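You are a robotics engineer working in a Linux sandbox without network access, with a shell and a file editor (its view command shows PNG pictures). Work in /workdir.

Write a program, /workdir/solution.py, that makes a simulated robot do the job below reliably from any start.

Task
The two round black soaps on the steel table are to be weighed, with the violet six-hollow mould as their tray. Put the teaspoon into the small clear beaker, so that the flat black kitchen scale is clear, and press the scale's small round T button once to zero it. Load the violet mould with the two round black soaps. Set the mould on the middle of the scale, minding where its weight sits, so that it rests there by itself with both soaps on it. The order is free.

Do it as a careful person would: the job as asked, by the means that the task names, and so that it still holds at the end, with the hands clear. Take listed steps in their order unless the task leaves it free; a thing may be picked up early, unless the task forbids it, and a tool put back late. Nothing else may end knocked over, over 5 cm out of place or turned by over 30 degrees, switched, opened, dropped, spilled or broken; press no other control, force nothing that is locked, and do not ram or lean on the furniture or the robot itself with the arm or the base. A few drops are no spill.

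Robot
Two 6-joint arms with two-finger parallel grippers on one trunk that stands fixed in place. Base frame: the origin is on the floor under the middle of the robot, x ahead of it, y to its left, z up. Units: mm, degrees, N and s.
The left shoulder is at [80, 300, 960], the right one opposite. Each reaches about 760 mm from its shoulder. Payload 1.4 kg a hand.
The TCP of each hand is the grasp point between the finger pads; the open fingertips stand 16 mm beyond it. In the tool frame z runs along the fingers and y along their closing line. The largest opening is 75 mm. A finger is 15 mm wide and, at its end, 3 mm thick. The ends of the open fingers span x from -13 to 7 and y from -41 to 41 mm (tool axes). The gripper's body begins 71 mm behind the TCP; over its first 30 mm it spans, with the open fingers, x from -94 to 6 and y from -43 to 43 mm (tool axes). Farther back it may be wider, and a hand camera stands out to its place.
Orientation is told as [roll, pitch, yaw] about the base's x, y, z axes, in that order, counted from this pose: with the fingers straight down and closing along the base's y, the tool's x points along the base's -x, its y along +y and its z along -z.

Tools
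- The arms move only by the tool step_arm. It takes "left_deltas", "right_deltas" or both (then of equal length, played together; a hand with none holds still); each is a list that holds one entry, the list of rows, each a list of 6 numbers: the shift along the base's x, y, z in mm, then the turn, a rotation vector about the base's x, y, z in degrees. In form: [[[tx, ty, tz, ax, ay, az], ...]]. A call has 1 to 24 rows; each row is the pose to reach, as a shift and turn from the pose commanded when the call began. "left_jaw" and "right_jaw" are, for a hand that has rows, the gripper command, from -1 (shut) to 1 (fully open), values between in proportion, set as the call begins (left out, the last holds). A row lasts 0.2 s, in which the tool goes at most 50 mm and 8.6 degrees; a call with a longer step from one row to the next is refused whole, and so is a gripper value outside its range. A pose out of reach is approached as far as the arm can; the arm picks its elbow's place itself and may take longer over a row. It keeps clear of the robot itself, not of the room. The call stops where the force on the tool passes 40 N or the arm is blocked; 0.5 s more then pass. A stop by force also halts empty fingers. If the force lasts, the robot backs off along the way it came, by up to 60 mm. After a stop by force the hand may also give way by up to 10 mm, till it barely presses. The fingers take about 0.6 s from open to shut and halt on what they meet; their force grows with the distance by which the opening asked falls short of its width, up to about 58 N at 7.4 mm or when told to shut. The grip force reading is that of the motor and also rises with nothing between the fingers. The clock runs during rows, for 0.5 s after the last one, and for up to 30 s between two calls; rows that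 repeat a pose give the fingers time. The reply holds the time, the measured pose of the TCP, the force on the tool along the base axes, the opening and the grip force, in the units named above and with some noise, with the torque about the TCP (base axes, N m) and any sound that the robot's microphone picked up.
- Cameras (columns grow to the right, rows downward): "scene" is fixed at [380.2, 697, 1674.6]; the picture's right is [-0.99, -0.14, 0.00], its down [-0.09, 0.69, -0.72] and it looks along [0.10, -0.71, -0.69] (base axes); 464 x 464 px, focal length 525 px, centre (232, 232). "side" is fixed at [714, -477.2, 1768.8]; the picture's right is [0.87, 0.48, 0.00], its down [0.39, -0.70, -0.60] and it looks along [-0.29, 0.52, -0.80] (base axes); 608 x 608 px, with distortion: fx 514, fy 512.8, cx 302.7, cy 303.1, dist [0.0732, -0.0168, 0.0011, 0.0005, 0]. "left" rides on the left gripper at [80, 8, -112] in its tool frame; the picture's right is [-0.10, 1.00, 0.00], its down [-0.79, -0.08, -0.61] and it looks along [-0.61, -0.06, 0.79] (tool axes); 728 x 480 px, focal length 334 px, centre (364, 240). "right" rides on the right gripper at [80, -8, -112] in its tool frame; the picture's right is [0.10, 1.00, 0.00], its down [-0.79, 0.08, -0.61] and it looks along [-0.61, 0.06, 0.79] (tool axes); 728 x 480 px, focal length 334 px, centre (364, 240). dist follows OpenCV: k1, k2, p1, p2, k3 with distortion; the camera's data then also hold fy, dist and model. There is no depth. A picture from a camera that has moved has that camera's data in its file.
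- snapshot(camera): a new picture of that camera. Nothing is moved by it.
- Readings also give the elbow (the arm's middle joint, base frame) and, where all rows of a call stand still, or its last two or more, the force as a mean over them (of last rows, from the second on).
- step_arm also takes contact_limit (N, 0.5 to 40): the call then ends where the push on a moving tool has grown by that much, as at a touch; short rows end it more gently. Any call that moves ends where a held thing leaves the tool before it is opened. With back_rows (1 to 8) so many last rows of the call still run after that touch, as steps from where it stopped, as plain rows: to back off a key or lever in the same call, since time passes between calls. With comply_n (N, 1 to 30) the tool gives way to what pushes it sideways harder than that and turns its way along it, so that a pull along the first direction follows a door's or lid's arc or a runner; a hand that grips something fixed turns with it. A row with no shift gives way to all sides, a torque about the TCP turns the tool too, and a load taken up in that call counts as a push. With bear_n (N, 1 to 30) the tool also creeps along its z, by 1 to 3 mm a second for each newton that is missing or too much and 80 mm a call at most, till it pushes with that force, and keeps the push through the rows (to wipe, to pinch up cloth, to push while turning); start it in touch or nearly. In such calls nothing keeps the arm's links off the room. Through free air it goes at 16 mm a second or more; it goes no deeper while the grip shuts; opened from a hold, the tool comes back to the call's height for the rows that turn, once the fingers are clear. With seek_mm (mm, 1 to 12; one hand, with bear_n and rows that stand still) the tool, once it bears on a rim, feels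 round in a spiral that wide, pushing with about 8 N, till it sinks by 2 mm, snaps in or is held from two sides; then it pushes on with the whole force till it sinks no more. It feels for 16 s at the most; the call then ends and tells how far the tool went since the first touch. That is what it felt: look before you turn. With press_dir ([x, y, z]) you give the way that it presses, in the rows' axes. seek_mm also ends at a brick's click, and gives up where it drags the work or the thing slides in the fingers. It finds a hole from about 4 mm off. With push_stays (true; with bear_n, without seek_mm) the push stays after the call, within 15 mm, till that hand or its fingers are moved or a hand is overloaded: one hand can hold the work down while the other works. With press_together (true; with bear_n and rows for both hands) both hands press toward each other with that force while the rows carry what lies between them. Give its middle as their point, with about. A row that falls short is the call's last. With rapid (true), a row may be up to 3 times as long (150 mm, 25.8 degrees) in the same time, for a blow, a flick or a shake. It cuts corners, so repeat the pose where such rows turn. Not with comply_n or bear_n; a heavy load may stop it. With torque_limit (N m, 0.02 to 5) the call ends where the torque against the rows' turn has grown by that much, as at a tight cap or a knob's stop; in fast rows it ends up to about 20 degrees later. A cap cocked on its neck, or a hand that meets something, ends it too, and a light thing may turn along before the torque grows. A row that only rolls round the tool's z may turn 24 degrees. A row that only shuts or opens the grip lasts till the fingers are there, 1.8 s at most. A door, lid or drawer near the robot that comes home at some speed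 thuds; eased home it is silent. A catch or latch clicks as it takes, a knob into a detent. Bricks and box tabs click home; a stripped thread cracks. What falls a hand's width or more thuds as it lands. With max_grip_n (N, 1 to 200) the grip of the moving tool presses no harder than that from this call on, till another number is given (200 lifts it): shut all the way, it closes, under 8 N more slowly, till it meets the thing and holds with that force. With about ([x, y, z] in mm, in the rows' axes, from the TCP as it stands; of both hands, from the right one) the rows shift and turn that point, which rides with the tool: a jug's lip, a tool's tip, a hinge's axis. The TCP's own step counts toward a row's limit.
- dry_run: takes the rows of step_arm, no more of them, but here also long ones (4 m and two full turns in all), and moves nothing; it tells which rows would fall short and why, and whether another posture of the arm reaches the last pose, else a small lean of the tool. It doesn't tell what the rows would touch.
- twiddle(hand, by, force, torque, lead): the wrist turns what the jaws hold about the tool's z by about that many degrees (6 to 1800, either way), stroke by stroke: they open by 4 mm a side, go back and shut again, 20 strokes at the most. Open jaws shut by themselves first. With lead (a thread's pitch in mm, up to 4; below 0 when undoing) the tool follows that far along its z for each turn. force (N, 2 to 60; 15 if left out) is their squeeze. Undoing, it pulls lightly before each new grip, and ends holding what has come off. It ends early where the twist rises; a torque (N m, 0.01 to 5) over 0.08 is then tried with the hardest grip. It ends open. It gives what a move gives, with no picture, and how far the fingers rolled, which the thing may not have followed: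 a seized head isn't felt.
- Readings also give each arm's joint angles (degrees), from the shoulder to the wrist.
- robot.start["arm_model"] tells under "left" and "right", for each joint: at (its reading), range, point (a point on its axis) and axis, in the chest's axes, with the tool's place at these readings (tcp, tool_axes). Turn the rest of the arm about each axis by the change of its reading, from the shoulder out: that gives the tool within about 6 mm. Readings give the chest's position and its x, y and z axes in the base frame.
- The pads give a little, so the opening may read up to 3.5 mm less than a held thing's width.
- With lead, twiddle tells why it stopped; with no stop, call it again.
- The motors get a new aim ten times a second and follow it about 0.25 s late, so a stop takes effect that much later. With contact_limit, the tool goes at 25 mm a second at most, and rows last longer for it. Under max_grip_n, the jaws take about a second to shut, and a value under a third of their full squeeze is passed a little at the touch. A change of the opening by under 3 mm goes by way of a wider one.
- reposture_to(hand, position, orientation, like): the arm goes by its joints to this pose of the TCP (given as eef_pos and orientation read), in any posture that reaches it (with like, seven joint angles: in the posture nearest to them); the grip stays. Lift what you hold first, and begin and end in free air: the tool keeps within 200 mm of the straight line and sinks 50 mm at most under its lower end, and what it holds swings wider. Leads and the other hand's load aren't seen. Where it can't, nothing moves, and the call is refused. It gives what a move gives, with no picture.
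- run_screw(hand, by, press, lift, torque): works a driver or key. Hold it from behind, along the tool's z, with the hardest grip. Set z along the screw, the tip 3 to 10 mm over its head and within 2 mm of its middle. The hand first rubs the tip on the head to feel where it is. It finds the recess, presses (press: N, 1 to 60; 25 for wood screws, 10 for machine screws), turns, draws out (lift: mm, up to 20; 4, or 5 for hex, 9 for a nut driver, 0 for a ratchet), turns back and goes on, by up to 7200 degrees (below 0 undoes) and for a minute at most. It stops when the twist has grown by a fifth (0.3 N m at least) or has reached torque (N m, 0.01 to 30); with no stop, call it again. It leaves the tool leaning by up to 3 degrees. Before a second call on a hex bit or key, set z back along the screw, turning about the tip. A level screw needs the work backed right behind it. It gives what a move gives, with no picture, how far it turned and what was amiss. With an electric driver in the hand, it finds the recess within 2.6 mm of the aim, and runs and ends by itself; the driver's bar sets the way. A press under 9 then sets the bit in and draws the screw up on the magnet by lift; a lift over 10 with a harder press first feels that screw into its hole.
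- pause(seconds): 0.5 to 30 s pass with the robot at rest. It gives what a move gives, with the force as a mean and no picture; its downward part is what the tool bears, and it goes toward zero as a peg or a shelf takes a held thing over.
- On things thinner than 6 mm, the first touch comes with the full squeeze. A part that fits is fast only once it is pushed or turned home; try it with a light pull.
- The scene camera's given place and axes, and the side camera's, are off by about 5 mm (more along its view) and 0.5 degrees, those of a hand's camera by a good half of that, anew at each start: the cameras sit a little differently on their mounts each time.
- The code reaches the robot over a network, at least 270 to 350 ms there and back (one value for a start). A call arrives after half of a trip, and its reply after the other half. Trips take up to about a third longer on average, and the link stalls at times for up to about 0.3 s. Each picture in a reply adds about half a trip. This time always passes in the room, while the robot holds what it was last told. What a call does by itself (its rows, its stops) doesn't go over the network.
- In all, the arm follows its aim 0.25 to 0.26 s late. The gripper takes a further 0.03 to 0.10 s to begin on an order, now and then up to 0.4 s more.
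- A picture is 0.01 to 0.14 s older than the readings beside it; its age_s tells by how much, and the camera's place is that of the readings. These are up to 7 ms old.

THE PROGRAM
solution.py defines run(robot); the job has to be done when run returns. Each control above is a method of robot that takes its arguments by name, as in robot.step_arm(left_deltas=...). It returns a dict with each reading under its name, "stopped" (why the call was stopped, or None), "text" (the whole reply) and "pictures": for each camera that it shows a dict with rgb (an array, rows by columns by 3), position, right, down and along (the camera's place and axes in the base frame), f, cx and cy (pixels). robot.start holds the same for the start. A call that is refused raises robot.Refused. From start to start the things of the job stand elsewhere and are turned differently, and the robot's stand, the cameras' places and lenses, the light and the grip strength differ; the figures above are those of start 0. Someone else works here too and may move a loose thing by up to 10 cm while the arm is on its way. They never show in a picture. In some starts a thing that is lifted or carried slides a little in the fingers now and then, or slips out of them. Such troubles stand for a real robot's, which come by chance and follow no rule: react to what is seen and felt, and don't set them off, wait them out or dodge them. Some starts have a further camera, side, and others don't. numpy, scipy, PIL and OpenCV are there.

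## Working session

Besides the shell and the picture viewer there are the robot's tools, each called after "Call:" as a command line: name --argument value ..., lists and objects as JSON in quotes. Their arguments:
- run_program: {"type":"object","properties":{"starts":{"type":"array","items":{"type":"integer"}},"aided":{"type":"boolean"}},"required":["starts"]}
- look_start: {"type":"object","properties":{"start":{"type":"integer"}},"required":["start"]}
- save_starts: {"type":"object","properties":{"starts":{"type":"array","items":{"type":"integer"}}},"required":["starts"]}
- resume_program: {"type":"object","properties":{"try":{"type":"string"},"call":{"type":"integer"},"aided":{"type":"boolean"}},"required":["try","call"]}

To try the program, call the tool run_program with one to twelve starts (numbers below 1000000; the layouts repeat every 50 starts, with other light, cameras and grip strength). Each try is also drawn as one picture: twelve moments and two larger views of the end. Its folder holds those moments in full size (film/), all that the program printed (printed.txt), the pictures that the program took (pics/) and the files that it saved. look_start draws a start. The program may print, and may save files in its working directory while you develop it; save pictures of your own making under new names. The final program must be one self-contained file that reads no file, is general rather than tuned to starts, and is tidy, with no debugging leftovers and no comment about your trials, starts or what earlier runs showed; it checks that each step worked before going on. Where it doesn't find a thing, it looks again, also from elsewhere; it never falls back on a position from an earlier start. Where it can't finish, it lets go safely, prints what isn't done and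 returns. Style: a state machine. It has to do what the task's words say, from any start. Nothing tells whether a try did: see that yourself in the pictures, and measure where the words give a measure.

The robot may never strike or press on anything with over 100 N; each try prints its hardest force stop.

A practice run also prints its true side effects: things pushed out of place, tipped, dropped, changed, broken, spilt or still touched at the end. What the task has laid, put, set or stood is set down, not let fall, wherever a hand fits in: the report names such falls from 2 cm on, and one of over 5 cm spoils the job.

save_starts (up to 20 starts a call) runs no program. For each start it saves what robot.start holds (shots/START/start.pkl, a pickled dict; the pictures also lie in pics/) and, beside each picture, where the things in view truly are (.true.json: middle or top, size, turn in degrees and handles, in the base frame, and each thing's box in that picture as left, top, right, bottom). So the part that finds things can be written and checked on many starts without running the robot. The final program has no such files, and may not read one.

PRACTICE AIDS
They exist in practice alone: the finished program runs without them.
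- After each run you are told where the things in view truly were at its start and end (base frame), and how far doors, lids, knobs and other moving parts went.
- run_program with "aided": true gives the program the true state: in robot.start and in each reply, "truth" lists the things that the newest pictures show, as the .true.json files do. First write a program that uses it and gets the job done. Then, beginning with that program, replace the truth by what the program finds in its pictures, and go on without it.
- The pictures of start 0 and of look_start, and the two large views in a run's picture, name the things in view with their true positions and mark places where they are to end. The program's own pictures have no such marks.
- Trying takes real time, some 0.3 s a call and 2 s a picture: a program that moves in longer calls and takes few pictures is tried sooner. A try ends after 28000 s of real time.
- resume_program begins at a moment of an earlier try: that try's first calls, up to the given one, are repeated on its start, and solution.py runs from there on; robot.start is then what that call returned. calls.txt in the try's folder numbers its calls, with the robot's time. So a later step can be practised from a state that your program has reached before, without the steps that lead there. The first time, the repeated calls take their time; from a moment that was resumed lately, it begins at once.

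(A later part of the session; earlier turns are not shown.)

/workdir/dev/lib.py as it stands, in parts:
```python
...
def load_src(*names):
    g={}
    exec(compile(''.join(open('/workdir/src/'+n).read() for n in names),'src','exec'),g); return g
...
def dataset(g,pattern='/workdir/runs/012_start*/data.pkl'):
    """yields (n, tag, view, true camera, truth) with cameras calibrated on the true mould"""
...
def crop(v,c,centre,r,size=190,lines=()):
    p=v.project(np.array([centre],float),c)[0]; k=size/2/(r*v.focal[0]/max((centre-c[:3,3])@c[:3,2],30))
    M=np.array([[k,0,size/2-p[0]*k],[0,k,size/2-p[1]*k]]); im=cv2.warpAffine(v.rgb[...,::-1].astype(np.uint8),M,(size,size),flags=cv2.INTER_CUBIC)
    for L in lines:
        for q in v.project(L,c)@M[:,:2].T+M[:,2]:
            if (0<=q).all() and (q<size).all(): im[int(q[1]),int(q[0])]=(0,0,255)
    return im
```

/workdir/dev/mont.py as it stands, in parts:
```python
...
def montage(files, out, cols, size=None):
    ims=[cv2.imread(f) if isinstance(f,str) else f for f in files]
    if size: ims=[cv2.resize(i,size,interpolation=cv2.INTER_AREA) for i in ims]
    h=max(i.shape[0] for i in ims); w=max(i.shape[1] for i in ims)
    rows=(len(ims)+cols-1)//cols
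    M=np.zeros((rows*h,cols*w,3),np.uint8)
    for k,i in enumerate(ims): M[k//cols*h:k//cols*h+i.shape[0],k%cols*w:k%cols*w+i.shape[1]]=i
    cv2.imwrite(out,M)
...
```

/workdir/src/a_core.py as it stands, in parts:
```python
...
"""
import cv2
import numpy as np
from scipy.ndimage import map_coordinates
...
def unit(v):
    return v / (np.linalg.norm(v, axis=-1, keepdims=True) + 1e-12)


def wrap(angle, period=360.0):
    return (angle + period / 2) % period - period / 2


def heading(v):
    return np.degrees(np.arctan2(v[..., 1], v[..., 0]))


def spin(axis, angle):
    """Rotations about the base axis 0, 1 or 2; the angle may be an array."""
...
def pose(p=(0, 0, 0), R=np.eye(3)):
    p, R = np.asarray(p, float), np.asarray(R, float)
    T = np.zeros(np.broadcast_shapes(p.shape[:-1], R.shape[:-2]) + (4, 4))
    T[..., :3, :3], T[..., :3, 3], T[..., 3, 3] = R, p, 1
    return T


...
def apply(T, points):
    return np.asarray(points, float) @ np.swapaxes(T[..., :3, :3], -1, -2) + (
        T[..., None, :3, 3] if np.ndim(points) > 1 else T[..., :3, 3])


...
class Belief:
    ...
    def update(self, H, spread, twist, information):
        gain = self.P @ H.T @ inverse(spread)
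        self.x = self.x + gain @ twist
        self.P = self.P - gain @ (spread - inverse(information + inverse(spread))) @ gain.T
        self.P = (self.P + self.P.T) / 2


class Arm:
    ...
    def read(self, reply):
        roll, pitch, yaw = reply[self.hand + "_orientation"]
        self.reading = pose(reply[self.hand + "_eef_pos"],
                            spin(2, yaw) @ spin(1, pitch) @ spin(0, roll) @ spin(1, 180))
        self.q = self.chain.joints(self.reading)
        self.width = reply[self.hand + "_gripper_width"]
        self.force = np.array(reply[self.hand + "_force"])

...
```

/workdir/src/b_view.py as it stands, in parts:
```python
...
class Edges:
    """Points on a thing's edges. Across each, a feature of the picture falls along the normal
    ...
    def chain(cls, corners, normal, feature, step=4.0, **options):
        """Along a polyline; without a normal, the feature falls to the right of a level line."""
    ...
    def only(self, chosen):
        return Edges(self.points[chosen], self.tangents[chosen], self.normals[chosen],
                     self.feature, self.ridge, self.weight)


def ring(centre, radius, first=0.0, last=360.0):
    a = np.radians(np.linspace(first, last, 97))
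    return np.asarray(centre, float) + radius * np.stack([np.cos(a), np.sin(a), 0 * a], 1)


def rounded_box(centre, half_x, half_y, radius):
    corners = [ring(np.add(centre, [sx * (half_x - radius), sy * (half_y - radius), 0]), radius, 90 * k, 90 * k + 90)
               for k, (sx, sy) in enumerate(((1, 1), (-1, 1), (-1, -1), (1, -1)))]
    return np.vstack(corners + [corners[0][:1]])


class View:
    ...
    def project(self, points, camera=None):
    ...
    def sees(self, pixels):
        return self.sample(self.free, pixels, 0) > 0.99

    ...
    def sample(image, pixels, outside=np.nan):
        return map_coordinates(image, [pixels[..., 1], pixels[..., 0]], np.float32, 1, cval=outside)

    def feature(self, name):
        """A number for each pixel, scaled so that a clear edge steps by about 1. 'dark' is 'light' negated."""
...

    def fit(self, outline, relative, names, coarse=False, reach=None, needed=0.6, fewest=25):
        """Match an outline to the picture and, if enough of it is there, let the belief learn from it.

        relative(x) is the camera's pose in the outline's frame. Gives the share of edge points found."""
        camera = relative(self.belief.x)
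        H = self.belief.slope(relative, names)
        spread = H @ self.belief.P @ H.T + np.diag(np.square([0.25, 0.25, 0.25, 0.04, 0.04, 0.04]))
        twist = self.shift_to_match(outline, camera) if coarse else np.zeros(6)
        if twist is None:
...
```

```bash
cd /workdir; cat dev/lib.py dev/exp_head.py dev/e3.py dev/e4.py dev/mk.sh
```

```text
import sys,pickle,json,glob,os,numpy as np,cv2
np.set_printoptions(precision=1,suppress=True,linewidth=170)
def load_src(*names):
    g={}
    exec(compile(''.join(open('/workdir/src/'+n).read() for n in names),'src','exec'),g); return g
def start(n): return pickle.load(open(f'/workdir/shots/{n}/start.pkl','rb'))
def truth(n):
    d={}
    for f in sorted(glob.glob(f'/workdir/shots/{n}/pics/*.true.json')):
        for t in json.load(open(f))['things']:
            L=d.setdefault(t['name'].split()[-1],[])
            if not any(u.get('centre')==t.get('centre') for u in L): L.append(t)
    return d
ALL=[n for n in range(50) if n!=16]
def dataset(g,pattern='/workdir/runs/012_start*/data.pkl'):
    """yields (n, tag, view, true camera, truth) with cameras calibrated on the true mould"""
    from types import SimpleNamespace as NS
    G=NS(**g); HOL=[(x,y) for x in(-40.5,40.5) for y in(-79,0,79)]
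    M=[G.Edges.chain(G.rounded_box([0,0,30],86,125.5,12),None,'violet',5)]+[G.Edges.chain(G.ring([x,y,30],33)[::-1],None,'violet',5) for x,y in HOL]
    for f in sorted(glob.glob(pattern)):
        n=int(f.split('start')[1].split('/')[0]); st,D=pickle.load(open(f,'rb')); T=truth(n%50)
        b=G.Belief(); arms={h:G.Arm(NS(start=st),b,h) for h in G.HANDS}; b.set('table',900,[.01]); b.set('mould',[*T['mould'][0]['centre'][:2],0,0],[.01]*4)
        for h in G.HANDS: G.View(h,st['pictures'][h],b,arms[h]).fit_fingers()
        for cam,tag,r,rd in D:
            for h in G.HANDS: arms[h].read(rd[h])
            if cam in arms: b.fade(cam+' play',.3,G.Arm.PLAY)
            v=G.View(cam,r['pictures'][cam],b,arms.get(cam))
            if cam in arms: v.hide_fingers()
            v.fit_thing('mould',M,coarse=(tag=='first'),reach=None if cam in arms else 12,needed=.45)
            for t in r['truth']:
                k=t['name'].split()[-1]
                if k in('teaspoon','beaker'): T[k]=[t]
            yield n,cam+' '+tag,v,v.camera(),dict(T)
def crop(v,c,centre,r,size=190,lines=()):
    p=v.project(np.array([centre],float),c)[0]; k=size/2/(r*v.focal[0]/max((centre-c[:3,3])@c[:3,2],30))
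    M=np.array([[k,0,size/2-p[0]*k],[0,k,size/2-p[1]*k]]); im=cv2.warpAffine(v.rgb[...,::-1].astype(np.uint8),M,(size,size),flags=cv2.INTER_CUBIC)
    for L in lines:
        for q in v.project(L,c)@M[:,:2].T+M[:,2]:
            if (0<=q).all() and (q<size).all(): im[int(q[1]),int(q[0])]=(0,0,255)
    return im

import pickle
np.set_printoptions(precision=1,suppress=True,linewidth=170)
HOLLOWS=[(x,y) for x in(-40.5,40.5) for y in(-79,0,79)]
MOULD=[Edges.chain(rounded_box([0,0,30],86,125.5,12),None,'violet',5)]+[Edges.chain(ring([x,y,30],33)[::-1],None,'violet',5) for x,y in HOLLOWS]
LOG=[]
class X_:
    def __init__(s,robot):
        s.robot=robot; s.b=Belief(); s.arm={h:Arm(robot,s.b,h) for h in HANDS}; s.truth={}
        for t in robot.start['truth']: s.truth.setdefault(t['name'].split()[-1],[]).append(t)
        s.b.set('table',900,[.01]); m=s.truth['mould'][0]; s.b.set('mould',[*m['centre'][:2],0,m['yaw']],[.01]*4)
        for h in HANDS: print('fingers',View(h,robot.start['pictures'][h],s.b,s.arm[h]).fit_fingers(), s.b.get(h+' mount'))
    def look(s,h,coarse=False,fit=True):
        r=s.robot.snapshot(camera=h); s.last=r
        if h not in HANDS or not fit: return r
        v=View(h,r['pictures'][h],s.b,s.arm[h]); v.hide_fingers(); T=s.arm[h].true_pose()
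        sh=v.fit_thing('mould',MOULD,coarse=coarse); print('look',h,round(sh,2),round(v.surprise,1),'moved',twist_between(T,s.arm[h].true_pose()),'err',twist_between(s.arm[h].reading,s.arm[h].true_pose()))
        return r
    def go(s,h,p,R,speed=30,**kw):
        a=s.arm[h]; path=a.line_to(pose(p,R),speed); m=a.chain.margin(path).min()
        st=a.follow(path,**kw); s.rep(h,p,f'm{m:.0f} {st or ""}')
    def rep(s,h,p=None,t=''):
        a=s.arm[h]; T=a.true_pose(); print(a.reply['t'],h,T[:3,3],'' if p is None else T[:3,3]-p,'F',a.force,'w',a.width,a.reply[h+'_grasp_force'],t,[l for l in a.reply['text'].split('\n') if 'sound' in l or 'reach' in l or 'heard' in l] or '')
    def dump(s,h,tag=''):
        a=s.arm[h]; steps=np.vstack([np.zeros(6),np.eye(6)*0.01]); T=a.chain.tool(a.q+steps); J=np.array([twist_between(T[0],t) for t in T[1:]])/0.01
        tau=np.degrees(J[:,:3]/1000)@a.force+J[:,3:]@np.array(a.reply[h+'_ft_torque'])
        LOG.append((tag,a.aim.copy(),a.q.copy(),tau,a.droop(a.q),a.trim.copy())); pickle.dump(LOG,open('log.pkl','wb'))
        f=lambda v: np.array2string(v,precision=2); print('   ',tag,'aim-q',f(a.aim-a.q),'tau',f(tau),'droop',f(a.droop(a.q)),'trim',f(a.trim),'tilt',round(np.degrees(np.arccos(-a.true_pose()[2,2])),1))
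    def things(s,*names):
        print('  truth',[(t['name'].split()[-1],t.get('centre'),t.get('yaw'),t.get('tilt')) for t in s.last['truth'] if t['name'].split()[-1] in names])
    def rise(s):
        for h in HANDS:
            a=s.arm[h]; s.go(h,a.reading[:3,3]+[0,0,135],hand_turn(0,12))
def fw(az): return spin(2,az)[:,0]
def run(robot):
    s=X_(robot); s.rise(); h='right'; a=s.arm[h]
    m=np.array(s.truth['mould'][0]['centre'])*[1,1,0]; pan=np.array(s.truth['pan'][0]['top'])*[1,1,0]
    s.go(h,[420,-140,1050],hand_turn(20,22)); s.look(h,True); s.dump(h)
    for cs,ch,az0,az,tl in ((m+[80,-200,0],m+[12,39.5,0],2,28,38),(m+[-40,-200,0],m+[12,-39.5,0],3,20,28)):
        R=hand_turn(az0,tl); c=cs-6*fw(az0)
        s.go(h,c+[0,0,985],R); s.dump(h); s.look(h); print(a.settle(pose(c+[0,0,950],R),within=1.5))
        s.go(h,c+[0,0,922],R,speed=10); s.dump(h)
        a.set_jaw(0,max_grip_n=30); s.rep(h); a.load=(0.9,np.zeros(3))
        s.go(h,c+[0,0,968],R,speed=15); s.dump(h,'soap')
        R=hand_turn(az,tl); c=ch-6*fw(az)
        s.go(h,c+[0,0,968],R); s.dump(h,'soap');  print(a.settle(pose(c+[0,0,962],R),within=1.5)); s.dump(h,'soap')
        a.load=(0,np.zeros(3)); s.go(h,c+[0,0,951],R,touching=True,speed=5)
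        a.set_jaw(75); s.rep(h); s.go(h,c+[-10,0,1000],R); s.dump(h)
    tl=50; R=hand_turn(0,tl); g=np.array([-40.5-6,-39.5,0]); c=m+g
    s.go(h,c+[-30,0,1000],R,jaw=56); s.look(h); print(a.settle(pose(c+[-10,0,962],R),within=1.5)); s.dump(h)
    s.go(h,c+[0,0,925],R,speed=8); s.dump(h)
    a.set_jaw(0,max_grip_n=200); s.rep(h); s.look(h,fit=False); s.things('soap','mould')
    a.load=(3.0,apply(inverse(a.true_pose()),m+[7,0,930]))
    for z in (990,990,990,1010,1010,980,980):
        s.go(h,c+[0,0,z],R,speed=8); s.dump(h,'mould'); s.look(h,fit=False); s.things('soap','mould')
    psi=25; R=hand_turn(psi,tl); c=pan+spin(2,psi)@g
    s.go(h,c+[0,0,990],R,speed=15); s.dump(h,'mould'); s.look(h,fit=False); s.things('soap','mould'); s.look('side')
    for z in (990,975,965): s.go(h,c+[0,0,z],R,speed=5); s.dump(h,'mould'); s.look(h,fit=False); s.things('mould')
    s.go(h,c+[0,0,945],R,speed=5,touching=True); s.look(h,fit=False); s.things('mould')
    a.load=(0,np.zeros(3)); s.go(h,c+[0,0,945],R,speed=5,touching=True); s.look(h,fit=False); s.things('mould')
    a.set_jaw(56); s.rep(h); s.go(h,c+[-10,-5,1000],R); s.look(h,fit=False); s.things('soap','mould')
    s.go('left',[400,200,1050],hand_turn(-30,20)); s.look('left',fit=False)
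def grip(along,flip,pitch,lean,w):
    R=spin(0,lean)@hand_turn(flip,pitch); low=(fingertip_balls(w)[:,:3]@R.T)[:,2].min()-1.5; tip=R@[0,0,12.0]
    return pose([along-tip[0],-tip[1],-low],R)
def joint_move(a,T,speed=35):
    q=a.joints_for(T); n=int(max(np.linalg.norm(T[:3,3]-a.reading[:3,3])/speed,np.abs(q-a.q).max()/4))+2
    return a.follow(np.linspace(a.q,q,n+1)[1:])
def run(robot):
    s=X_(robot); s.rise(); h='left'; a=s.arm[h]
    sc=np.array(s.truth['scale'][0]['centre'])*[1,1,0]; B=np.r_[s.truth['beaker'][0]['centre'][:2],900.]
    s.go(h,[420,180,1050],hand_turn(-40,18)); s.look(h,True)
    def spoon():
        t=[t for t in s.last['truth'] if t['name']=='teaspoon'][0]; return pose([*t['centre'][:2],918],spin(2,t['yaw']))
    S=spoon()
    tests=[(-8,0,15,30,0),(-25,0,15,20,0),(-8,0,20,15,30),(-40,0,30,10,0)]
    for k,(along,flip,pitch,lean,delta) in enumerate(tests):
        w=22 if not delta else 36
        S2=S@pose([along,0,0],spin(2,delta))@pose([-along,0,0]); P=S2@grip(along,flip,pitch,lean,w); print('test',along,flip,pitch,lean,delta,'margin',a.chain.margin(a.chain.joints(P)))
        a.set_jaw(w); joint_move(a,shifted(P,[0,0,50])); s.look(h)
        print(a.settle(shifted(P,[0,0,8]),within=1.2))
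        for d in (2,5): s.go(h,P[:3,3]-[0,0,d],P[:3,:3],touching=True,speed=5)
        s.look(h,fit=False); s.things('teaspoon','scale')
        a.set_jaw(0,max_grip_n=30); s.rep(h,P[:3,3]); s.look(h,fit=False); s.things('teaspoon')
        P=S2@grip(along,flip,pitch,lean,9)
        s.go(h,P[:3,3]+[0,0,30],P[:3,:3],speed=10); s.look(h,fit=False); s.things('teaspoon'); print('   in hand',apply(inverse(a.true_pose()),[t for t in s.last['truth'] if t['name']=='teaspoon'][0]['centre']), 'planned',apply(inverse(grip(along,flip,pitch,lean,9)),[0,0,7]))
        if k==len(tests)-1: break
        s.go(h,P[:3,3]+[0,0,2],P[:3,:3],speed=8,touching=True); a.set_jaw(22); s.go(h,P[:3,3]+[0,0,60],P[:3,:3]); s.look(h); s.things('teaspoon'); S=spoon()
    G=grip(along,flip,pitch,lean,9)
    az,lean,roll=combinations(np.arange(0,360,45),[0,10,20],np.arange(0,360,15))
    R=spin(2,az)@spin(1,90-lean)@spin(0,roll); tip=B+np.c_[np.cos(np.radians(az))*lean*.6,np.sin(np.radians(az))*lean*.6,0*az+12]
    D=pose(tip-R@[70,0,8.],R); T=D@G; up=shifted(T,-D[:,:3,0]*105)
    room=Room(900,[(pose(B),SIZES['beaker'])]); ch=a.chain
    m=np.minimum(ch.margin(ch.joints(T)),ch.margin(ch.joints(up))); g=room.gap(T,np.vstack([hand_balls(22),fingertip_balls(22)]))
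    i=np.argmax(np.minimum(m,12)+np.minimum(g,12)*(g>4)-lean*.1); print('drop',az[i],lean[i],roll[i],m[i],g[i],T[i,:3,3],ch.joints(T[i]))
    s.go(h,a.true_pose()[:3,3]*[1,1,0]+[-60,30,1130],hand_turn(-20,35)); joint_move(a,up[i]); print(a.settle(up[i],within=2)); s.look(h,fit=False); s.look('side'); s.things('teaspoon')
    s.go(h,T[i,:3,3],T[i,:3,:3],speed=12); s.look(h,fit=False); s.look('side'); s.things('teaspoon','beaker')
    a.set_jaw(30); s.rep(h); s.look(h,fit=False); s.look('side'); s.things('teaspoon','beaker')
    s.go(h,T[i,:3,3]-T[i,:3,2]*50+[0,0,30],T[i,:3,:3],speed=12); s.look(h,fit=False); s.things('teaspoon','beaker')
    joint_move(a,pose([380,200,1100],hand_turn(-10,20))); a.set_jaw(75); s.look(h); s.look('scene'); s.things('teaspoon','beaker')
    b=sc+[-86,-55,921]; R=hand_turn(-30,20); joint_move(a,pose(b+[-40,20,90],R)); s.look(h); a.set_jaw(0)
    c=b-R@[0,0,16]; print(a.settle(pose(c+[0,0,10],R),within=1.2)); s.look(h,fit=False)
    for d in (0,3,6,9,12,16): s.go(h,c-[0,0,d],R,touching=True,speed=5); s.look(h,fit=False); print([t.get('now') for t in s.last['truth'] if 'button' in t['name']])
    print(a.reply['text'])
    s.go(h,c+[0,0,40],R); print(a.reply['text']); a.set_jaw(75); s.go(h,c+[-40,20,90],R); s.look(h)
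#!/bin/bash
cat src/a_core.py src/b_view.py src/c_room.py dev/exp_head.py $1 > solution.py
```

```bash
cd /workdir; cat dev/f3.py dev/f1.py dev/e5.py dev/mont.py; python3 -c "
import json
print(json.dumps(json.load(open('shots/0/pics/000_scene.true.json')))[:3500])"; ls shots/0/pics shots/1/pics; for n in $(seq 0 49); do ls shots/$n/pics 2>/dev/null| grep -c side.png; done | tr '\n' ' '
```

```text
from lib import *
globals().update(load_src('a_core.py','c_room.py'))
ch=Chain(start(0),'left')
def grips(along,gmax):
    flip,pitch,lean=combinations([0,180],np.arange(-20,56,5),np.arange(-gmax,gmax+1,5))
    R=spin(0,lean)@hand_turn(flip,pitch)
    low=(fingertip_balls(9)[:,:3]@np.swapaxes(R,1,2))[...,2].min(1)-1.5
    tip=R@[0,0,16.0]
    return pose(np.c_[along-tip[:,0],-tip[:,1],-low],R),flip,pitch,lean
def drops(B):
    az,lean,roll=combinations(np.arange(0,360,45),[0,10,20],np.arange(0,360,15))
    R=spin(2,az)@spin(1,90-lean)@spin(0,roll)   # x axis points down, toward az
    tip=B+np.c_[np.cos(np.radians(az))*lean*.6,np.sin(np.radians(az))*lean*.6,0*az+12]
    return pose(tip-R@[70,0,8.],R),az,lean,roll
for n in ALL:
    t=truth(n); sp=t['teaspoon'][0]; sc=t['scale'][0]['centre']; B=np.r_[t['beaker'][0]['centre'][:2],900.]
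    room=Room(900,[(pose([*sc[:2],900]),SIZES['scale']),(pose([sc[0]-50,sc[1]-230,900]),SIZES['mould']),(pose(B),SIZES['beaker'])])
    S=pose([*sp['centre'][:2],918],spin(2,sp['yaw']))
    G,flip,pitch,lean=grips(-38,10)
    D,az,ln,roll=drops(B)
    T=D[None]@G[:,None]; up=shifted(T,-D[None,:,:3,0]*95)
    m=np.minimum(ch.margin(ch.joints(T)),ch.margin(ch.joints(up)))
    ok=m>3; g=np.full(m.shape,-9.); g[ok]=room.gap(T[ok],np.vstack([hand_balls(22),fingertip_balls(22)]))
    can=((m>3)&(g>4)).any(1)
    P=S@G; pm=np.minimum(ch.margin(ch.joints(P)),ch.margin(ch.joints(shifted(P,[0,0,25])))); pg=room.gap(P,hand_balls(25))
    pick=(pm>3)&(pg>4)
    rel=wrap(sp['yaw']-heading(S[:3,3]-ch.base))
    f=lambda k:(lambda v:f'{v.min()}..{v.max()}' if len(v) else '-')(pitch[k])
    G2,f2,p2,l2=grips(-8,30); P=S@G2; pk=(ch.margin(ch.joints(P))>3)&(room.gap(P,hand_balls(25))>4)
    print(n,'r',int(np.hypot(*(S[:2,3]-ch.base[:2]))),'rel',int(rel),'rb',int(np.hypot(*(B[:2]-ch.base[:2]))),'| insert B',f(can&(flip==0)&(lean==0)),'A',f(can&(flip==180)&(lean==0)),'| direct',(can&pick).sum(), np.abs(lean[can&pick]).min() if (can&pick).any() else '-','| any grip lean',np.abs(l2[pk]).min() if pk.any() else None)
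from lib import *
globals().update(load_src('a_core.py'))
s=start(0); ch={h:Chain(s,h) for h in HANDS}
print(ch['left'].limits,ch['left'].links,ch['left'].base,ch['left'].offset)
grips={'y--':(-40.5,-39.5,0),'y-+':(-40.5,39.5,0),'x0-':(0,-79,90),'x0+':(0,79,-90),'x00+':(0,0,90),'x00-':(0,0,-90),'d-':(0,-39.5,44),'d+':(0,39.5,-44)}
for sx in (520,570,620):
  for sy in (50,100,150):
    print('scale',sx,sy)
    for h in HANDS:
      for g,(gx,gy,az) in grips.items():
        out=[]
        for psi in (-62,0,15,30):
          best=None
          for tl in range(10,66,5):
            G=pose([gx,gy,27],hand_turn(az,tl))
            Ts=np.array([pose([sx-50,sy-230,900+z])@G for z in(0,40)]+[pose([sx+18,sy,918+z],spin(2,psi))@G for z in (0,22)])
            m=ch[h].margin(ch[h].joints(Ts)).min()
            if m>4: best=tl;break
          out.append(best)
        if any(out): print('   ',h,g,out)
def run(robot):
    s=X_(robot); s.rise(); D=[]
    P=lambda n,k=0: np.r_[s.truth[n][k]['centre'][:2],900.]
    room=Room(900,[(pose(P(n,k)),SIZES[n]) for n,k in (('scale',0),('mould',0),('beaker',0),('soap',0),('soap',1))])
    def snap(cam,tag):
        r=s.look(cam,coarse=(tag=='first')); D.append((cam,tag,r,{h:s.arm[h].reply for h in HANDS}))
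    def trav(h,T,jaw=75):
        a=s.arm[h]; path,g=route(a,T,room,whole_hand(75),40); a.follow(path,jaw=jaw); s.rep(h,T[:3,3],f'gap {g:.0f} rows {len(path)}')
    for c in ('scene','side'):
        if c in robot.start['pictures']: snap(c,'fixed')
    h='left'; a=s.arm[h]; H=whole_hand(75)
    trav(h,viewpoint(a,P('scale')+[-20,-60,20],room,H,0,300)); snap(h,'first')
    trav(h,viewpoint(a,P('scale')+[0,0,20],room,H,-30,240)); snap(h,'scale')
    trav(h,viewpoint(a,P('scale')+[0,220,40],room,H,-15,320)); snap(h,'beaker region')
    trav(h,viewpoint(a,P('beaker')+[0,0,50],room,H,-40,220)); snap(h,'beaker')
    sp=P('teaspoon')+[0,0,85]; tl=[t for t in range(10,70,5) if a.margin(pose(sp,hand_turn(heading(sp-a.chain.base),t)))>3][0]
    T=pose(sp,hand_turn(heading(sp-a.chain.base),tl))
    if room.gap(T,H)>10: trav(h,T,22); snap(h,'spoon hover')
    trav(h,pose([300,330,1050],hand_turn(5,15)))
    h='right'; a=s.arm[h]
    trav(h,viewpoint(a,P('mould')+[0,-60,30],room,H,0,300)); snap(h,'first')
    trav(h,viewpoint(a,(P('soap')+P('soap',1))/2+[0,0,20],room,H,15,240)); snap(h,'soaps')
    for k in (0,1):
        sp=P('soap',k)+[-10,0,75]; tl=[t for t in range(20,70,5) if a.margin(pose(sp,hand_turn(heading(sp-a.chain.base),t)))>3][0]
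        trav(h,pose(sp,hand_turn(heading(sp-a.chain.base),tl))); snap(h,'soap hover')
    pickle.dump((robot.start,D),open('data.pkl','wb'))
import sys, cv2, numpy as np
def montage(files, out, cols, size=None):
    ims=[cv2.imread(f) if isinstance(f,str) else f for f in files]
    if size: ims=[cv2.resize(i,size,interpolation=cv2.INTER_AREA) for i in ims]
    h=max(i.shape[0] for i in ims); w=max(i.shape[1] for i in ims)
    rows=(len(ims)+cols-1)//cols
    M=np.zeros((rows*h,cols*w,3),np.uint8)
    for k,i in enumerate(ims): M[k//cols*h:k//cols*h+i.shape[0],k%cols*w:k%cols*w+i.shape[1]]=i
    cv2.imwrite(out,M)
if __name__=='__main__':
    montage(sys.argv[3:],sys.argv[1],int(sys.argv[2]))
{"time_s": 0.0, "things": [{"name": "teaspoon", "centre": [582.0, 136.0, 925.0], "size": [140.0, 29.0, 14.0], "yaw": 50.0, "tilt": 0, "foot_top_z": [918.0, 932.0], "handles": [[570.0, 121.0, 925.0]], "box": [129, 286, 193, 327]}, {"name": "lab beaker", "centre": [575.0, 327.0, 947.0], "size": [75.0, 71.0, 95.0], "yaw": -67.0, "tilt": 0, "foot_top_z": [900.0, 995.0], "box": [107, 357, 161, 430]}, {"name": "kitchen scale tare button", "centre": [484.0, 95.0, 919.0], "handles": [[484.0, 95.0, 921.0]], "moves": "slides", "axis": [0.0, 0.0, -1.0], "now": -0.0, "shut_open": [0.0, 2.0], "box": [215, 292, 224, 300]}, {"name": "round charcoal soap", "centre": [480.0, -280.0, 912.0], "size": [65.0, 65.0, 24.0], "yaw": -90.0, "tilt": 0, "foot_top_z": [900.0, 924.0], "box": [232, 163, 259, 187]}, {"name": "left violet soap mould", "centre": [520.0, -80.0, 915.0], "size": [172.0, 251.0, 30.0], "yaw": 0.0, "tilt": 0, "foot_top_z": [900.0, 930.0], "box": [162, 184, 262, 276]}, {"name": "round charcoal soap", "centre": [600.0, -280.0, 912.0], "size": [65.0, 65.0, 24.0], "yaw": -90.0, "tilt": 0, "foot_top_z":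 [900.0, 924.0], "box": [182, 159, 210, 183]}, {"name": "kitchen scale pan", "top": [588.0, 150.0, 918.0], "size": [146.0, 140.0], "yaw": -90.0}, {"name": "kitchen scale", "centre": [570.0, 150.0, 909.0], "size": [170.0, 220.0, 18.0], "yaw": -90.0, "tilt": 0, "foot_top_z": [900.0, 918.0], "box": [96, 274, 233, 363]}]}
shots/0/pics:
000_left.json
000_left.png
000_left.true.json
000_right.json
000_right.png
000_right.true.json
000_scene.json
000_scene.png
000_scene.true.json
000_side.json
000_side.png
000_side.true.json

shots/1/pics:
000_left.json
000_left.png
000_left.true.json
000_right.json
000_right.png
000_right.true.json
000_scene.json
000_scene.png
000_scene.true.json
000_side.json
000_side.png
000_side.true.json
1 1 1 1 1 1 1 1 1 1 1 1 1 1 1 1 0 1 1 1 1 1 1 1 1 1 1 1 1 1 1 1 1 1 1 1 1 1 1 1 1 1 1 1 1 1 1 1 1 1 
```

View /workdir/start0/pics/000_side.png

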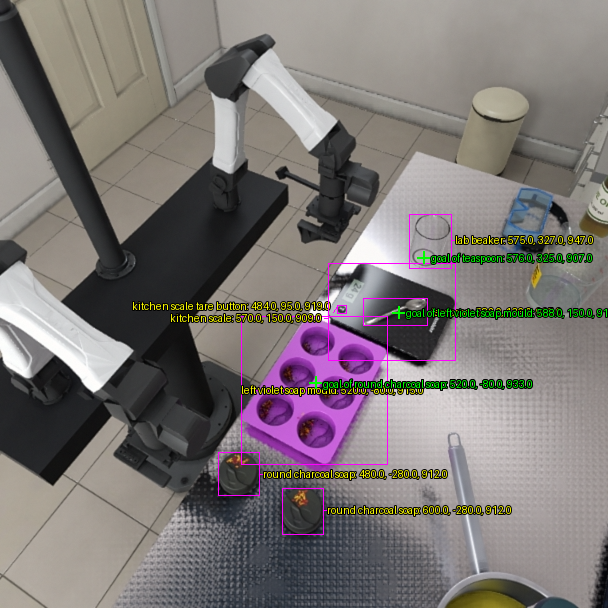

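View /workdir/start0/pics/000_scene.png

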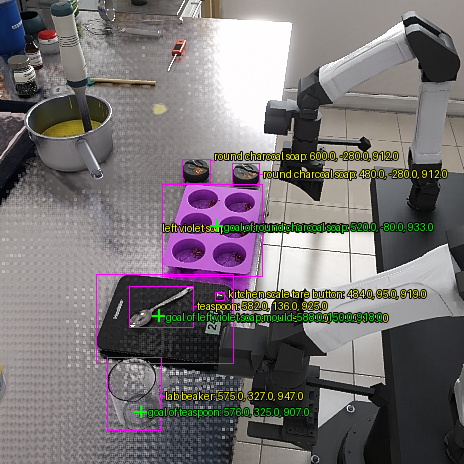

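```bash
cd /workdir/dev; cat > t.py <<'E'
from lib import *; from mont import montage
g=load_src('a_core.py','b_view.py','c_room.py'); globals().update(g)
ims=[]
for n,tag,v,c,T in dataset(g):
    if n in (1,4,11) and tag in('left scale','left spoon hover','scene fixed'):
        S=pose([*T['scale'][0]['centre'][:2],900])
        L=[apply(S,rounded_box([0,0,18],110,85,20)[::6]),apply(S,Edges.chain(rounded_box([0,0,18],110,85,20),None,'dark').points),apply(S,Edges.chain(rounded_box([-86.5,0,18],12.5,31,1),None,'dark').points),apply(S,ring([-86,-55,21],8)[::6])]
        ims.append(crop(v,c,S[:3,3]+[0,0,18],150,440,L))
montage(ims,'m.png',3)
E
python3 t.py
```

```text
(no output)
```

View /workdir/dev/m.png

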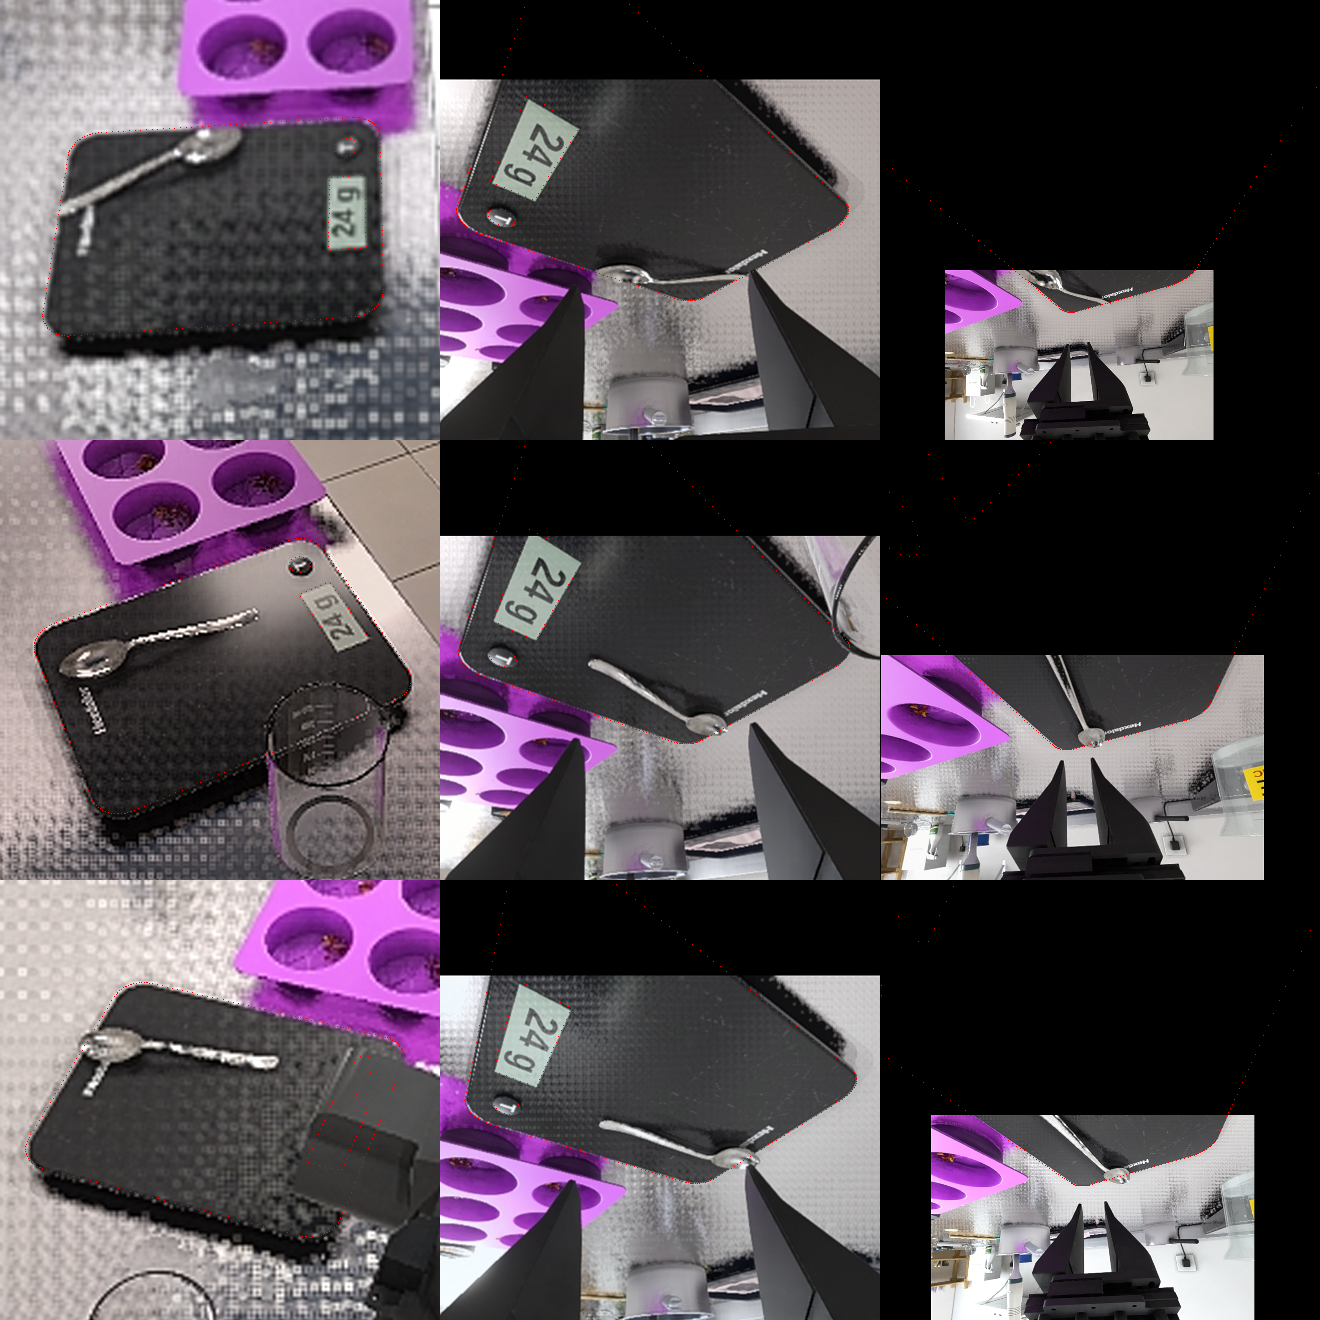

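```bash
cd /workdir; python3 - <<'E'
s=open('src/b_view.py').read()
s=s.replace('''    def fit(self, outline, relative''','''    def scores(self, outline_for, centre, reach, yaws, cell):
        """How well a thing matches at each yaw on a level grid of places round the centre."""
        camera = self.camera()
        eye = camera[:3, 3] - centre
        pad = int(max(np.abs(e.points[:, :2]).max() for e in outline_for(eye)) * 1.5 / cell) + 2
        nx, ny = 2 * (np.asarray(reach) / cell).astype(int) + 1
        grid = np.stack(np.meshgrid(np.arange(nx + 2 * pad) - pad - nx // 2, np.arange(ny + 2 * pad) - pad - ny // 2,
                                    [0], indexing="ij"), -1)[:, :, 0] * cell + centre
        blur = max(0.35 * cell * self.focal[0] / np.linalg.norm(eye), 0.3)

        @lru_cache(None)
        def slopes(feature, ridge, level):
            pixels = self.project(grid + level * Z, camera)
            flat = self.sample(cv2.GaussianBlur(self.feature(feature), (0, 0), blur), pixels, 0)
            seen = cv2.erode(self.sees(pixels).astype(np.uint8), np.ones((5, 5)))
            dx, dy = np.gradient(cv2.GaussianBlur(flat, (0, 0), 0.8 if ridge else 1.1))
            if not ridge:
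                return -np.stack([dx, dy]) * seen / (np.hypot(dx, dy) + 0.06)
            (xx, xy), yy = np.gradient(dx), np.gradient(dy, axis=1)
            return -np.stack([xx, xy, yy]) * seen / (np.sqrt(xx * xx + 2 * xy * xy + yy * yy) + 0.02)

        @lru_cache(None)
        def response(feature, ridge, level, direction):
            c, s = np.cos(np.radians(direction)), np.sin(np.radians(direction))
            mix = np.array([c * c, 2 * c * s, s * s] if ridge else [c, s], np.float32)
            return np.tensordot(mix, slopes(feature, ridge, level), 1).astype(np.float32)

        total = np.zeros((len(yaws), nx, ny), np.float32)
        for score, R in zip(total, spin(2, yaws)):
            outline = outline_for(eye @ R)
            for edges in outline:
                points, directions = edges.points @ R.T, np.round(heading(edges.normals @ R.T) / 20) % 18 * 20
                cells = np.round(points[:, :2] / cell).astype(int) + pad
                for (i, j), level, direction in zip(cells, 3 * np.round(points[:, 2] / 3), directions):
                    score += edges.weight * response(edges.feature, edges.ridge, level, direction)[i:i + nx, j:j + ny]
            score /= sum(e.weight * len(e.points) for e in outline)
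        return grid[pad:-pad, pad:-pad], total

    def fit(self, outline, relative''')
open('src/b_view.py','w').write(s)
s=open('src/a_core.py').read()
s=s.replace('import cv2\n','from functools import lru_cache\n\nimport cv2\n')
open('src/a_core.py','w').write(s)
E
cat > src/d_things.py <<'E'


# ---------------------------------------------------------------- what the things look like
# Each outline is in the thing's frame and depends on where the eye is in that frame.

HOLLOWS = [(x, y) for x in (-40.5, 40.5) for y in (-79, 0, 79)]
MOULD_EDGES = [Edges.chain(rounded_box([0, 0, 30], 86, 125.5, 12), None, "violet", 6)] + [
    Edges.chain(ring([x, y, 30], 33)[::-1], None, "violet", 7) for x, y in HOLLOWS]
SCALE_RIM = Edges.chain(rounded_box([0, 0, 18], 110, 85, 20), None, "dark", 5)
SCALE_DISPLAY = Edges.chain(rounded_box([-86.5, 0, 18], 12.5, 31, 1), None, "green", 3)
BEAKER_EDGES = [Edges.chain(ring([0, 0, z], r), None, "dark", 3.5, ridge=True) for r, z in ((35, 94), (24.5, 2))]

#                         along, half width, height
SPOON_SHAPE = np.array([[-69, 3.0, 3], [-65, 4.6, 3], [-55, 4.8, 3], [-40, 4.3, 3.5], [-30, 3.9, 5], [0, 2.8, 10],
                        [18, 2.5, 13], [25, 4, 11], [32, 11, 10], [40, 14, 9.5], [48, 14.5, 9], [58, 12.5, 8],
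                        [66, 7.5, 7], [70, 2, 7]])
SPOON_SIDES = Edges.chain(np.vstack([SPOON_SHAPE * [1, -1, 1], SPOON_SHAPE[::-1]]), None, "light", 3)
SPOON_SPINE = Edges.chain(SPOON_SHAPE[1:8] * [1, 0, 1], None, "light", 3, ridge=True, weight=2.0)


def facing(edges, eye):
    """Above 0 where the side under an edge is turned to the eye."""
    return (unit((eye - edges.points) * [1, 1, 0]) * edges.normals).sum(1)


def mould_outline(eye):
    return MOULD_EDGES


def scale_outline(eye):
    return [SCALE_RIM.only(((eye - SCALE_RIM.points) * SCALE_RIM.normals).sum(1) < 10), SCALE_DISPLAY]


def beaker_outline(eye):
    return BEAKER_EDGES


def soap_outline(eye):
    """The far top edge and the flanks; on the near side the soap merges with its mirror image."""
    toward = heading(eye)
    aside = np.degrees(np.arccos(32.3 / max(np.hypot(*eye[:2]), 33)))
    outline = [Edges.chain(ring([0, 0, 21], 32, toward + aside, toward + 360 - aside), None, "dark", 2.5)]
    for angle in (toward - aside, toward + aside):
        out = spin(2, angle) @ X
        outline.append(Edges.chain([32.3 * out + 2 * Z, 32.3 * out + 20 * Z], out, "dark", 3))
    return outline


def spoon_outline(eye):
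    if np.linalg.norm(eye) < 450:
        return [SPOON_SIDES]
    return [SPOON_SIDES.only(SPOON_SIDES.points[:, 0] > 28), SPOON_SPINE]
E
cat > dev/t.py <<'E'
from lib import *; import time
g=load_src('a_core.py','b_view.py','c_room.py','d_things.py'); globals().update(g)
kind=sys.argv[1]
P={'mould':(mould_outline,'mould',0,np.arange(-90,90,3),3.),'scale':(scale_outline,'scale',0,np.arange(-180,180,4),3.),'beaker':(beaker_outline,'beaker',0,[0],1.5),'soap':(soap_outline,'soap',0,[0],2.),'spoon':(spoon_outline,'teaspoon',18,np.arange(-180,180,4),1.5)}[kind]
res={}
for n,tag,v,c,T in dataset(g):
    tr=[np.r_[t['centre'][:2],900+P[2]] for t in T[P[1]]]
    if not any(v.sees(v.project(t[None]+[0,0,10]))[0] for t in tr): continue
    t0=time.time()
    if kind=='spoon': ce,re=np.r_[T['scale'][0]['centre'][:2],918],(130,110)
    elif 'fixed' in tag: ce,re=np.array([590,0,900.]),(210,520)
    else: ce,re=tr[0]+[30,20,0],(180,180)
    G,S=v.scores(P[0],ce,re,P[3],P[4]); B=S.max(0); Yw=np.array(P[3])[S.argmax(0)]
    d=np.min([np.linalg.norm(G-t,axis=-1) for t in tr],0); near=d<8
    k=np.where(near,B,-9).argmax(); far=np.where(d>20,B,-9); kf=far.argmax()
    ye=wrap(Yw.flat[k]-(T[P[1]][0]['yaw'] if kind=='spoon' else 0)) if kind in('spoon','scale','mould') else 0
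    res.setdefault(tag,[]).append(f'{n}:{B.flat[k]:.2f}/{far.max():.2f}'+(f'({d.flat[k]:.0f},{ye:.0f})' if d.flat[k]>3 or abs(ye)>4 else '')+('!!' if far.max()>B.flat[k] else ''))
    dt=time.time()-t0
for k,v in res.items(): print(k,' '.join(v))
print(dt)
E
cd dev; for k in mould scale; do echo == $k; python3 t.py $k & done; wait
```

```text
== mould
== scale
scene fixed 1:0.66/0.47 11:0.47/0.42(6,-4) 14:0.61/0.43 18:0.73/0.48 21:0.73/0.50 23:0.73/0.51 26:0.71/0.44 29:0.72/0.50 35:0.74/0.49 4:0.44/0.45(1,-180)!! 44:0.49/0.45(4,0) 8:0.71/0.46
side fixed 1:0.59/0.43 11:0.73/0.49 14:0.76/0.50 18:0.73/0.50 21:0.73/0.45 23:0.58/0.43 26:0.73/0.45(4,0) 29:0.54/0.45 35:0.75/0.50 4:0.66/0.46 44:0.74/0.47 8:0.72/0.47
left first 1:0.52/0.36(3,0) 11:0.56/0.38(3,0) 14:0.60/0.36 18:0.48/0.36 21:0.45/0.38 23:0.61/0.38 26:0.60/0.40 29:0.51/0.38 35:0.55/0.37 4:0.57/0.36 44:0.66/0.39(3,0) 8:0.59/0.41
left scale 1:0.61/0.41 11:0.60/0.38 14:0.65/0.33 18:0.50/0.42 21:0.58/0.40 23:0.63/0.47 26:0.50/0.44(5,0) 29:0.54/0.41 35:0.62/0.33 4:0.63/0.39 44:0.57/0.45 8:0.48/0.41
left beaker region 1:0.58/0.46 11:0.64/0.41 14:0.63/0.44(6,4) 18:0.54/0.40 21:0.52/0.38 23:0.65/0.43 26:0.61/0.39 29:0.57/0.41 35:0.68/0.42 4:0.60/0.38 44:0.61/0.44 8:0.54/0.40
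left beaker 1:0.39/0.36(4,0) 11:0.58/0.44 14:0.30/0.40(5,-180)!! 18:0.36/0.39!! 21:0.51/0.42(4,0) 23:0.28/0.37(4,0)!! 26:0.23/0.39(8,-76)!! 29:0.45/0.42(5,4) 35:0.49/0.46 4:0.53/0.44(5,4) 44:0.46/0.37 8:0.41/0.32(5,4)
right first 1:0.53/0.36(4,0) 11:0.54/0.37 14:0.51/0.36 18:0.62/0.39 21:0.63/0.39(7,-4) 23:0.54/0.35(3,0) 26:0.63/0.37 29:0.59/0.36 35:0.53/0.36(3,0) 4:0.57/0.38 44:0.58/0.39(4,0) 8:0.62/0.40
right soaps 1:0.26/0.43(7,-180)!! 11:0.25/0.41(7,-180)!! 14:0.26/0.43(8,-180)!! 23:0.23/0.37(8,-180)!! 35:0.29/0.43(5,-180)!! 44:0.27/0.39(8,-180)!!
left spoon hover 14:0.56/0.38 18:0.49/0.32(3,0) 21:0.32/0.43(4,-180)!! 29:0.41/0.38(3,0) 35:0.31/0.33(1,-180)!! 44:0.35/0.35(4,-180)!!
0.10272598266601562
scene fixed 1:0.80/0.54 11:0.77/0.54 14:0.85/0.58 18:0.85/0.57 21:0.85/0.63 23:0.79/0.54 26:0.82/0.56 29:0.85/0.57 35:0.82/0.60 4:0.82/0.57 44:0.75/0.50 8:0.66/0.49
side fixed 1:0.80/0.54 11:0.83/0.57 14:0.82/0.57 18:0.48/0.36 21:0.81/0.55(4,0) 23:0.81/0.58(4,0) 26:0.72/0.50(3,0) 29:0.78/0.53 35:0.82/0.56 4:0.79/0.55 44:0.83/0.57 8:0.82/0.56
left first 1:0.73/0.50 11:0.71/0.47 14:0.66/0.44(3,0) 18:0.65/0.47 21:0.86/0.56 23:0.66/0.44(3,0) 26:0.59/0.43(3,0) 29:0.62/0.46 35:0.75/0.49(3,0) 4:0.56/0.40(4,0) 44:0.74/0.49(4,0) 8:0.57/0.41(4,0)
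left scale 1:0.32/0.28 11:0.30/0.26(8,3) 14:0.26/0.24(8,3) 18:0.15/0.26(6,0)!! 21:0.43/0.33(4,0) 23:0.25/0.24(8,3) 26:0.11/0.19(8,-60)!! 35:0.38/0.32(6,0) 4:0.24/0.27(8,3)!! 44:0.28/0.25(8,3) 8:0.12/0.25(6,0)!!
right first 1:0.72/0.51 11:0.69/0.49 14:0.73/0.49 18:0.72/0.48 21:0.77/0.54 23:0.62/0.42 26:0.75/0.49 29:0.74/0.50 35:0.73/0.52 4:0.60/0.40(4,0) 44:0.72/0.49 8:0.72/0.49
right soaps 1:0.61/0.43 11:0.52/0.36 14:0.57/0.40 18:0.42/0.34(3,0) 21:0.47/0.38 23:0.49/0.33 26:0.39/0.31 29:0.44/0.35 35:0.59/0.42 4:0.37/0.27(4,0) 44:0.53/0.37 8:0.41/0.32
right soap hover 1:0.38/0.29 11:0.30/0.24 14:0.33/0.26 18:0.24/0.22 21:0.28/0.24(3,-3) 23:0.31/0.25 26:0.22/0.20 29:0.24/0.22 35:0.34/0.28 4:0.23/0.20 44:0.34/0.26 8:0.24/0.21
left beaker 11:0.47/0.37 18:0.16/0.21(8,87)!! 21:0.47/0.37 26:0.15/0.18(4,0)!! 29:0.41/0.35 35:0.58/0.46 4:0.50/0.39(4,3) 8:0.25/0.20(4,0)
left spoon hover 14:0.43/0.37(4,0) 18:0.42/0.32 29:0.28/0.28(6,0)
left beaker region 18:0.32/0.27(6,0) 21:0.46/0.38 26:0.39/0.32 29:0.24/0.20(6,0) 8:0.39/0.32
0.1274735927581787
```

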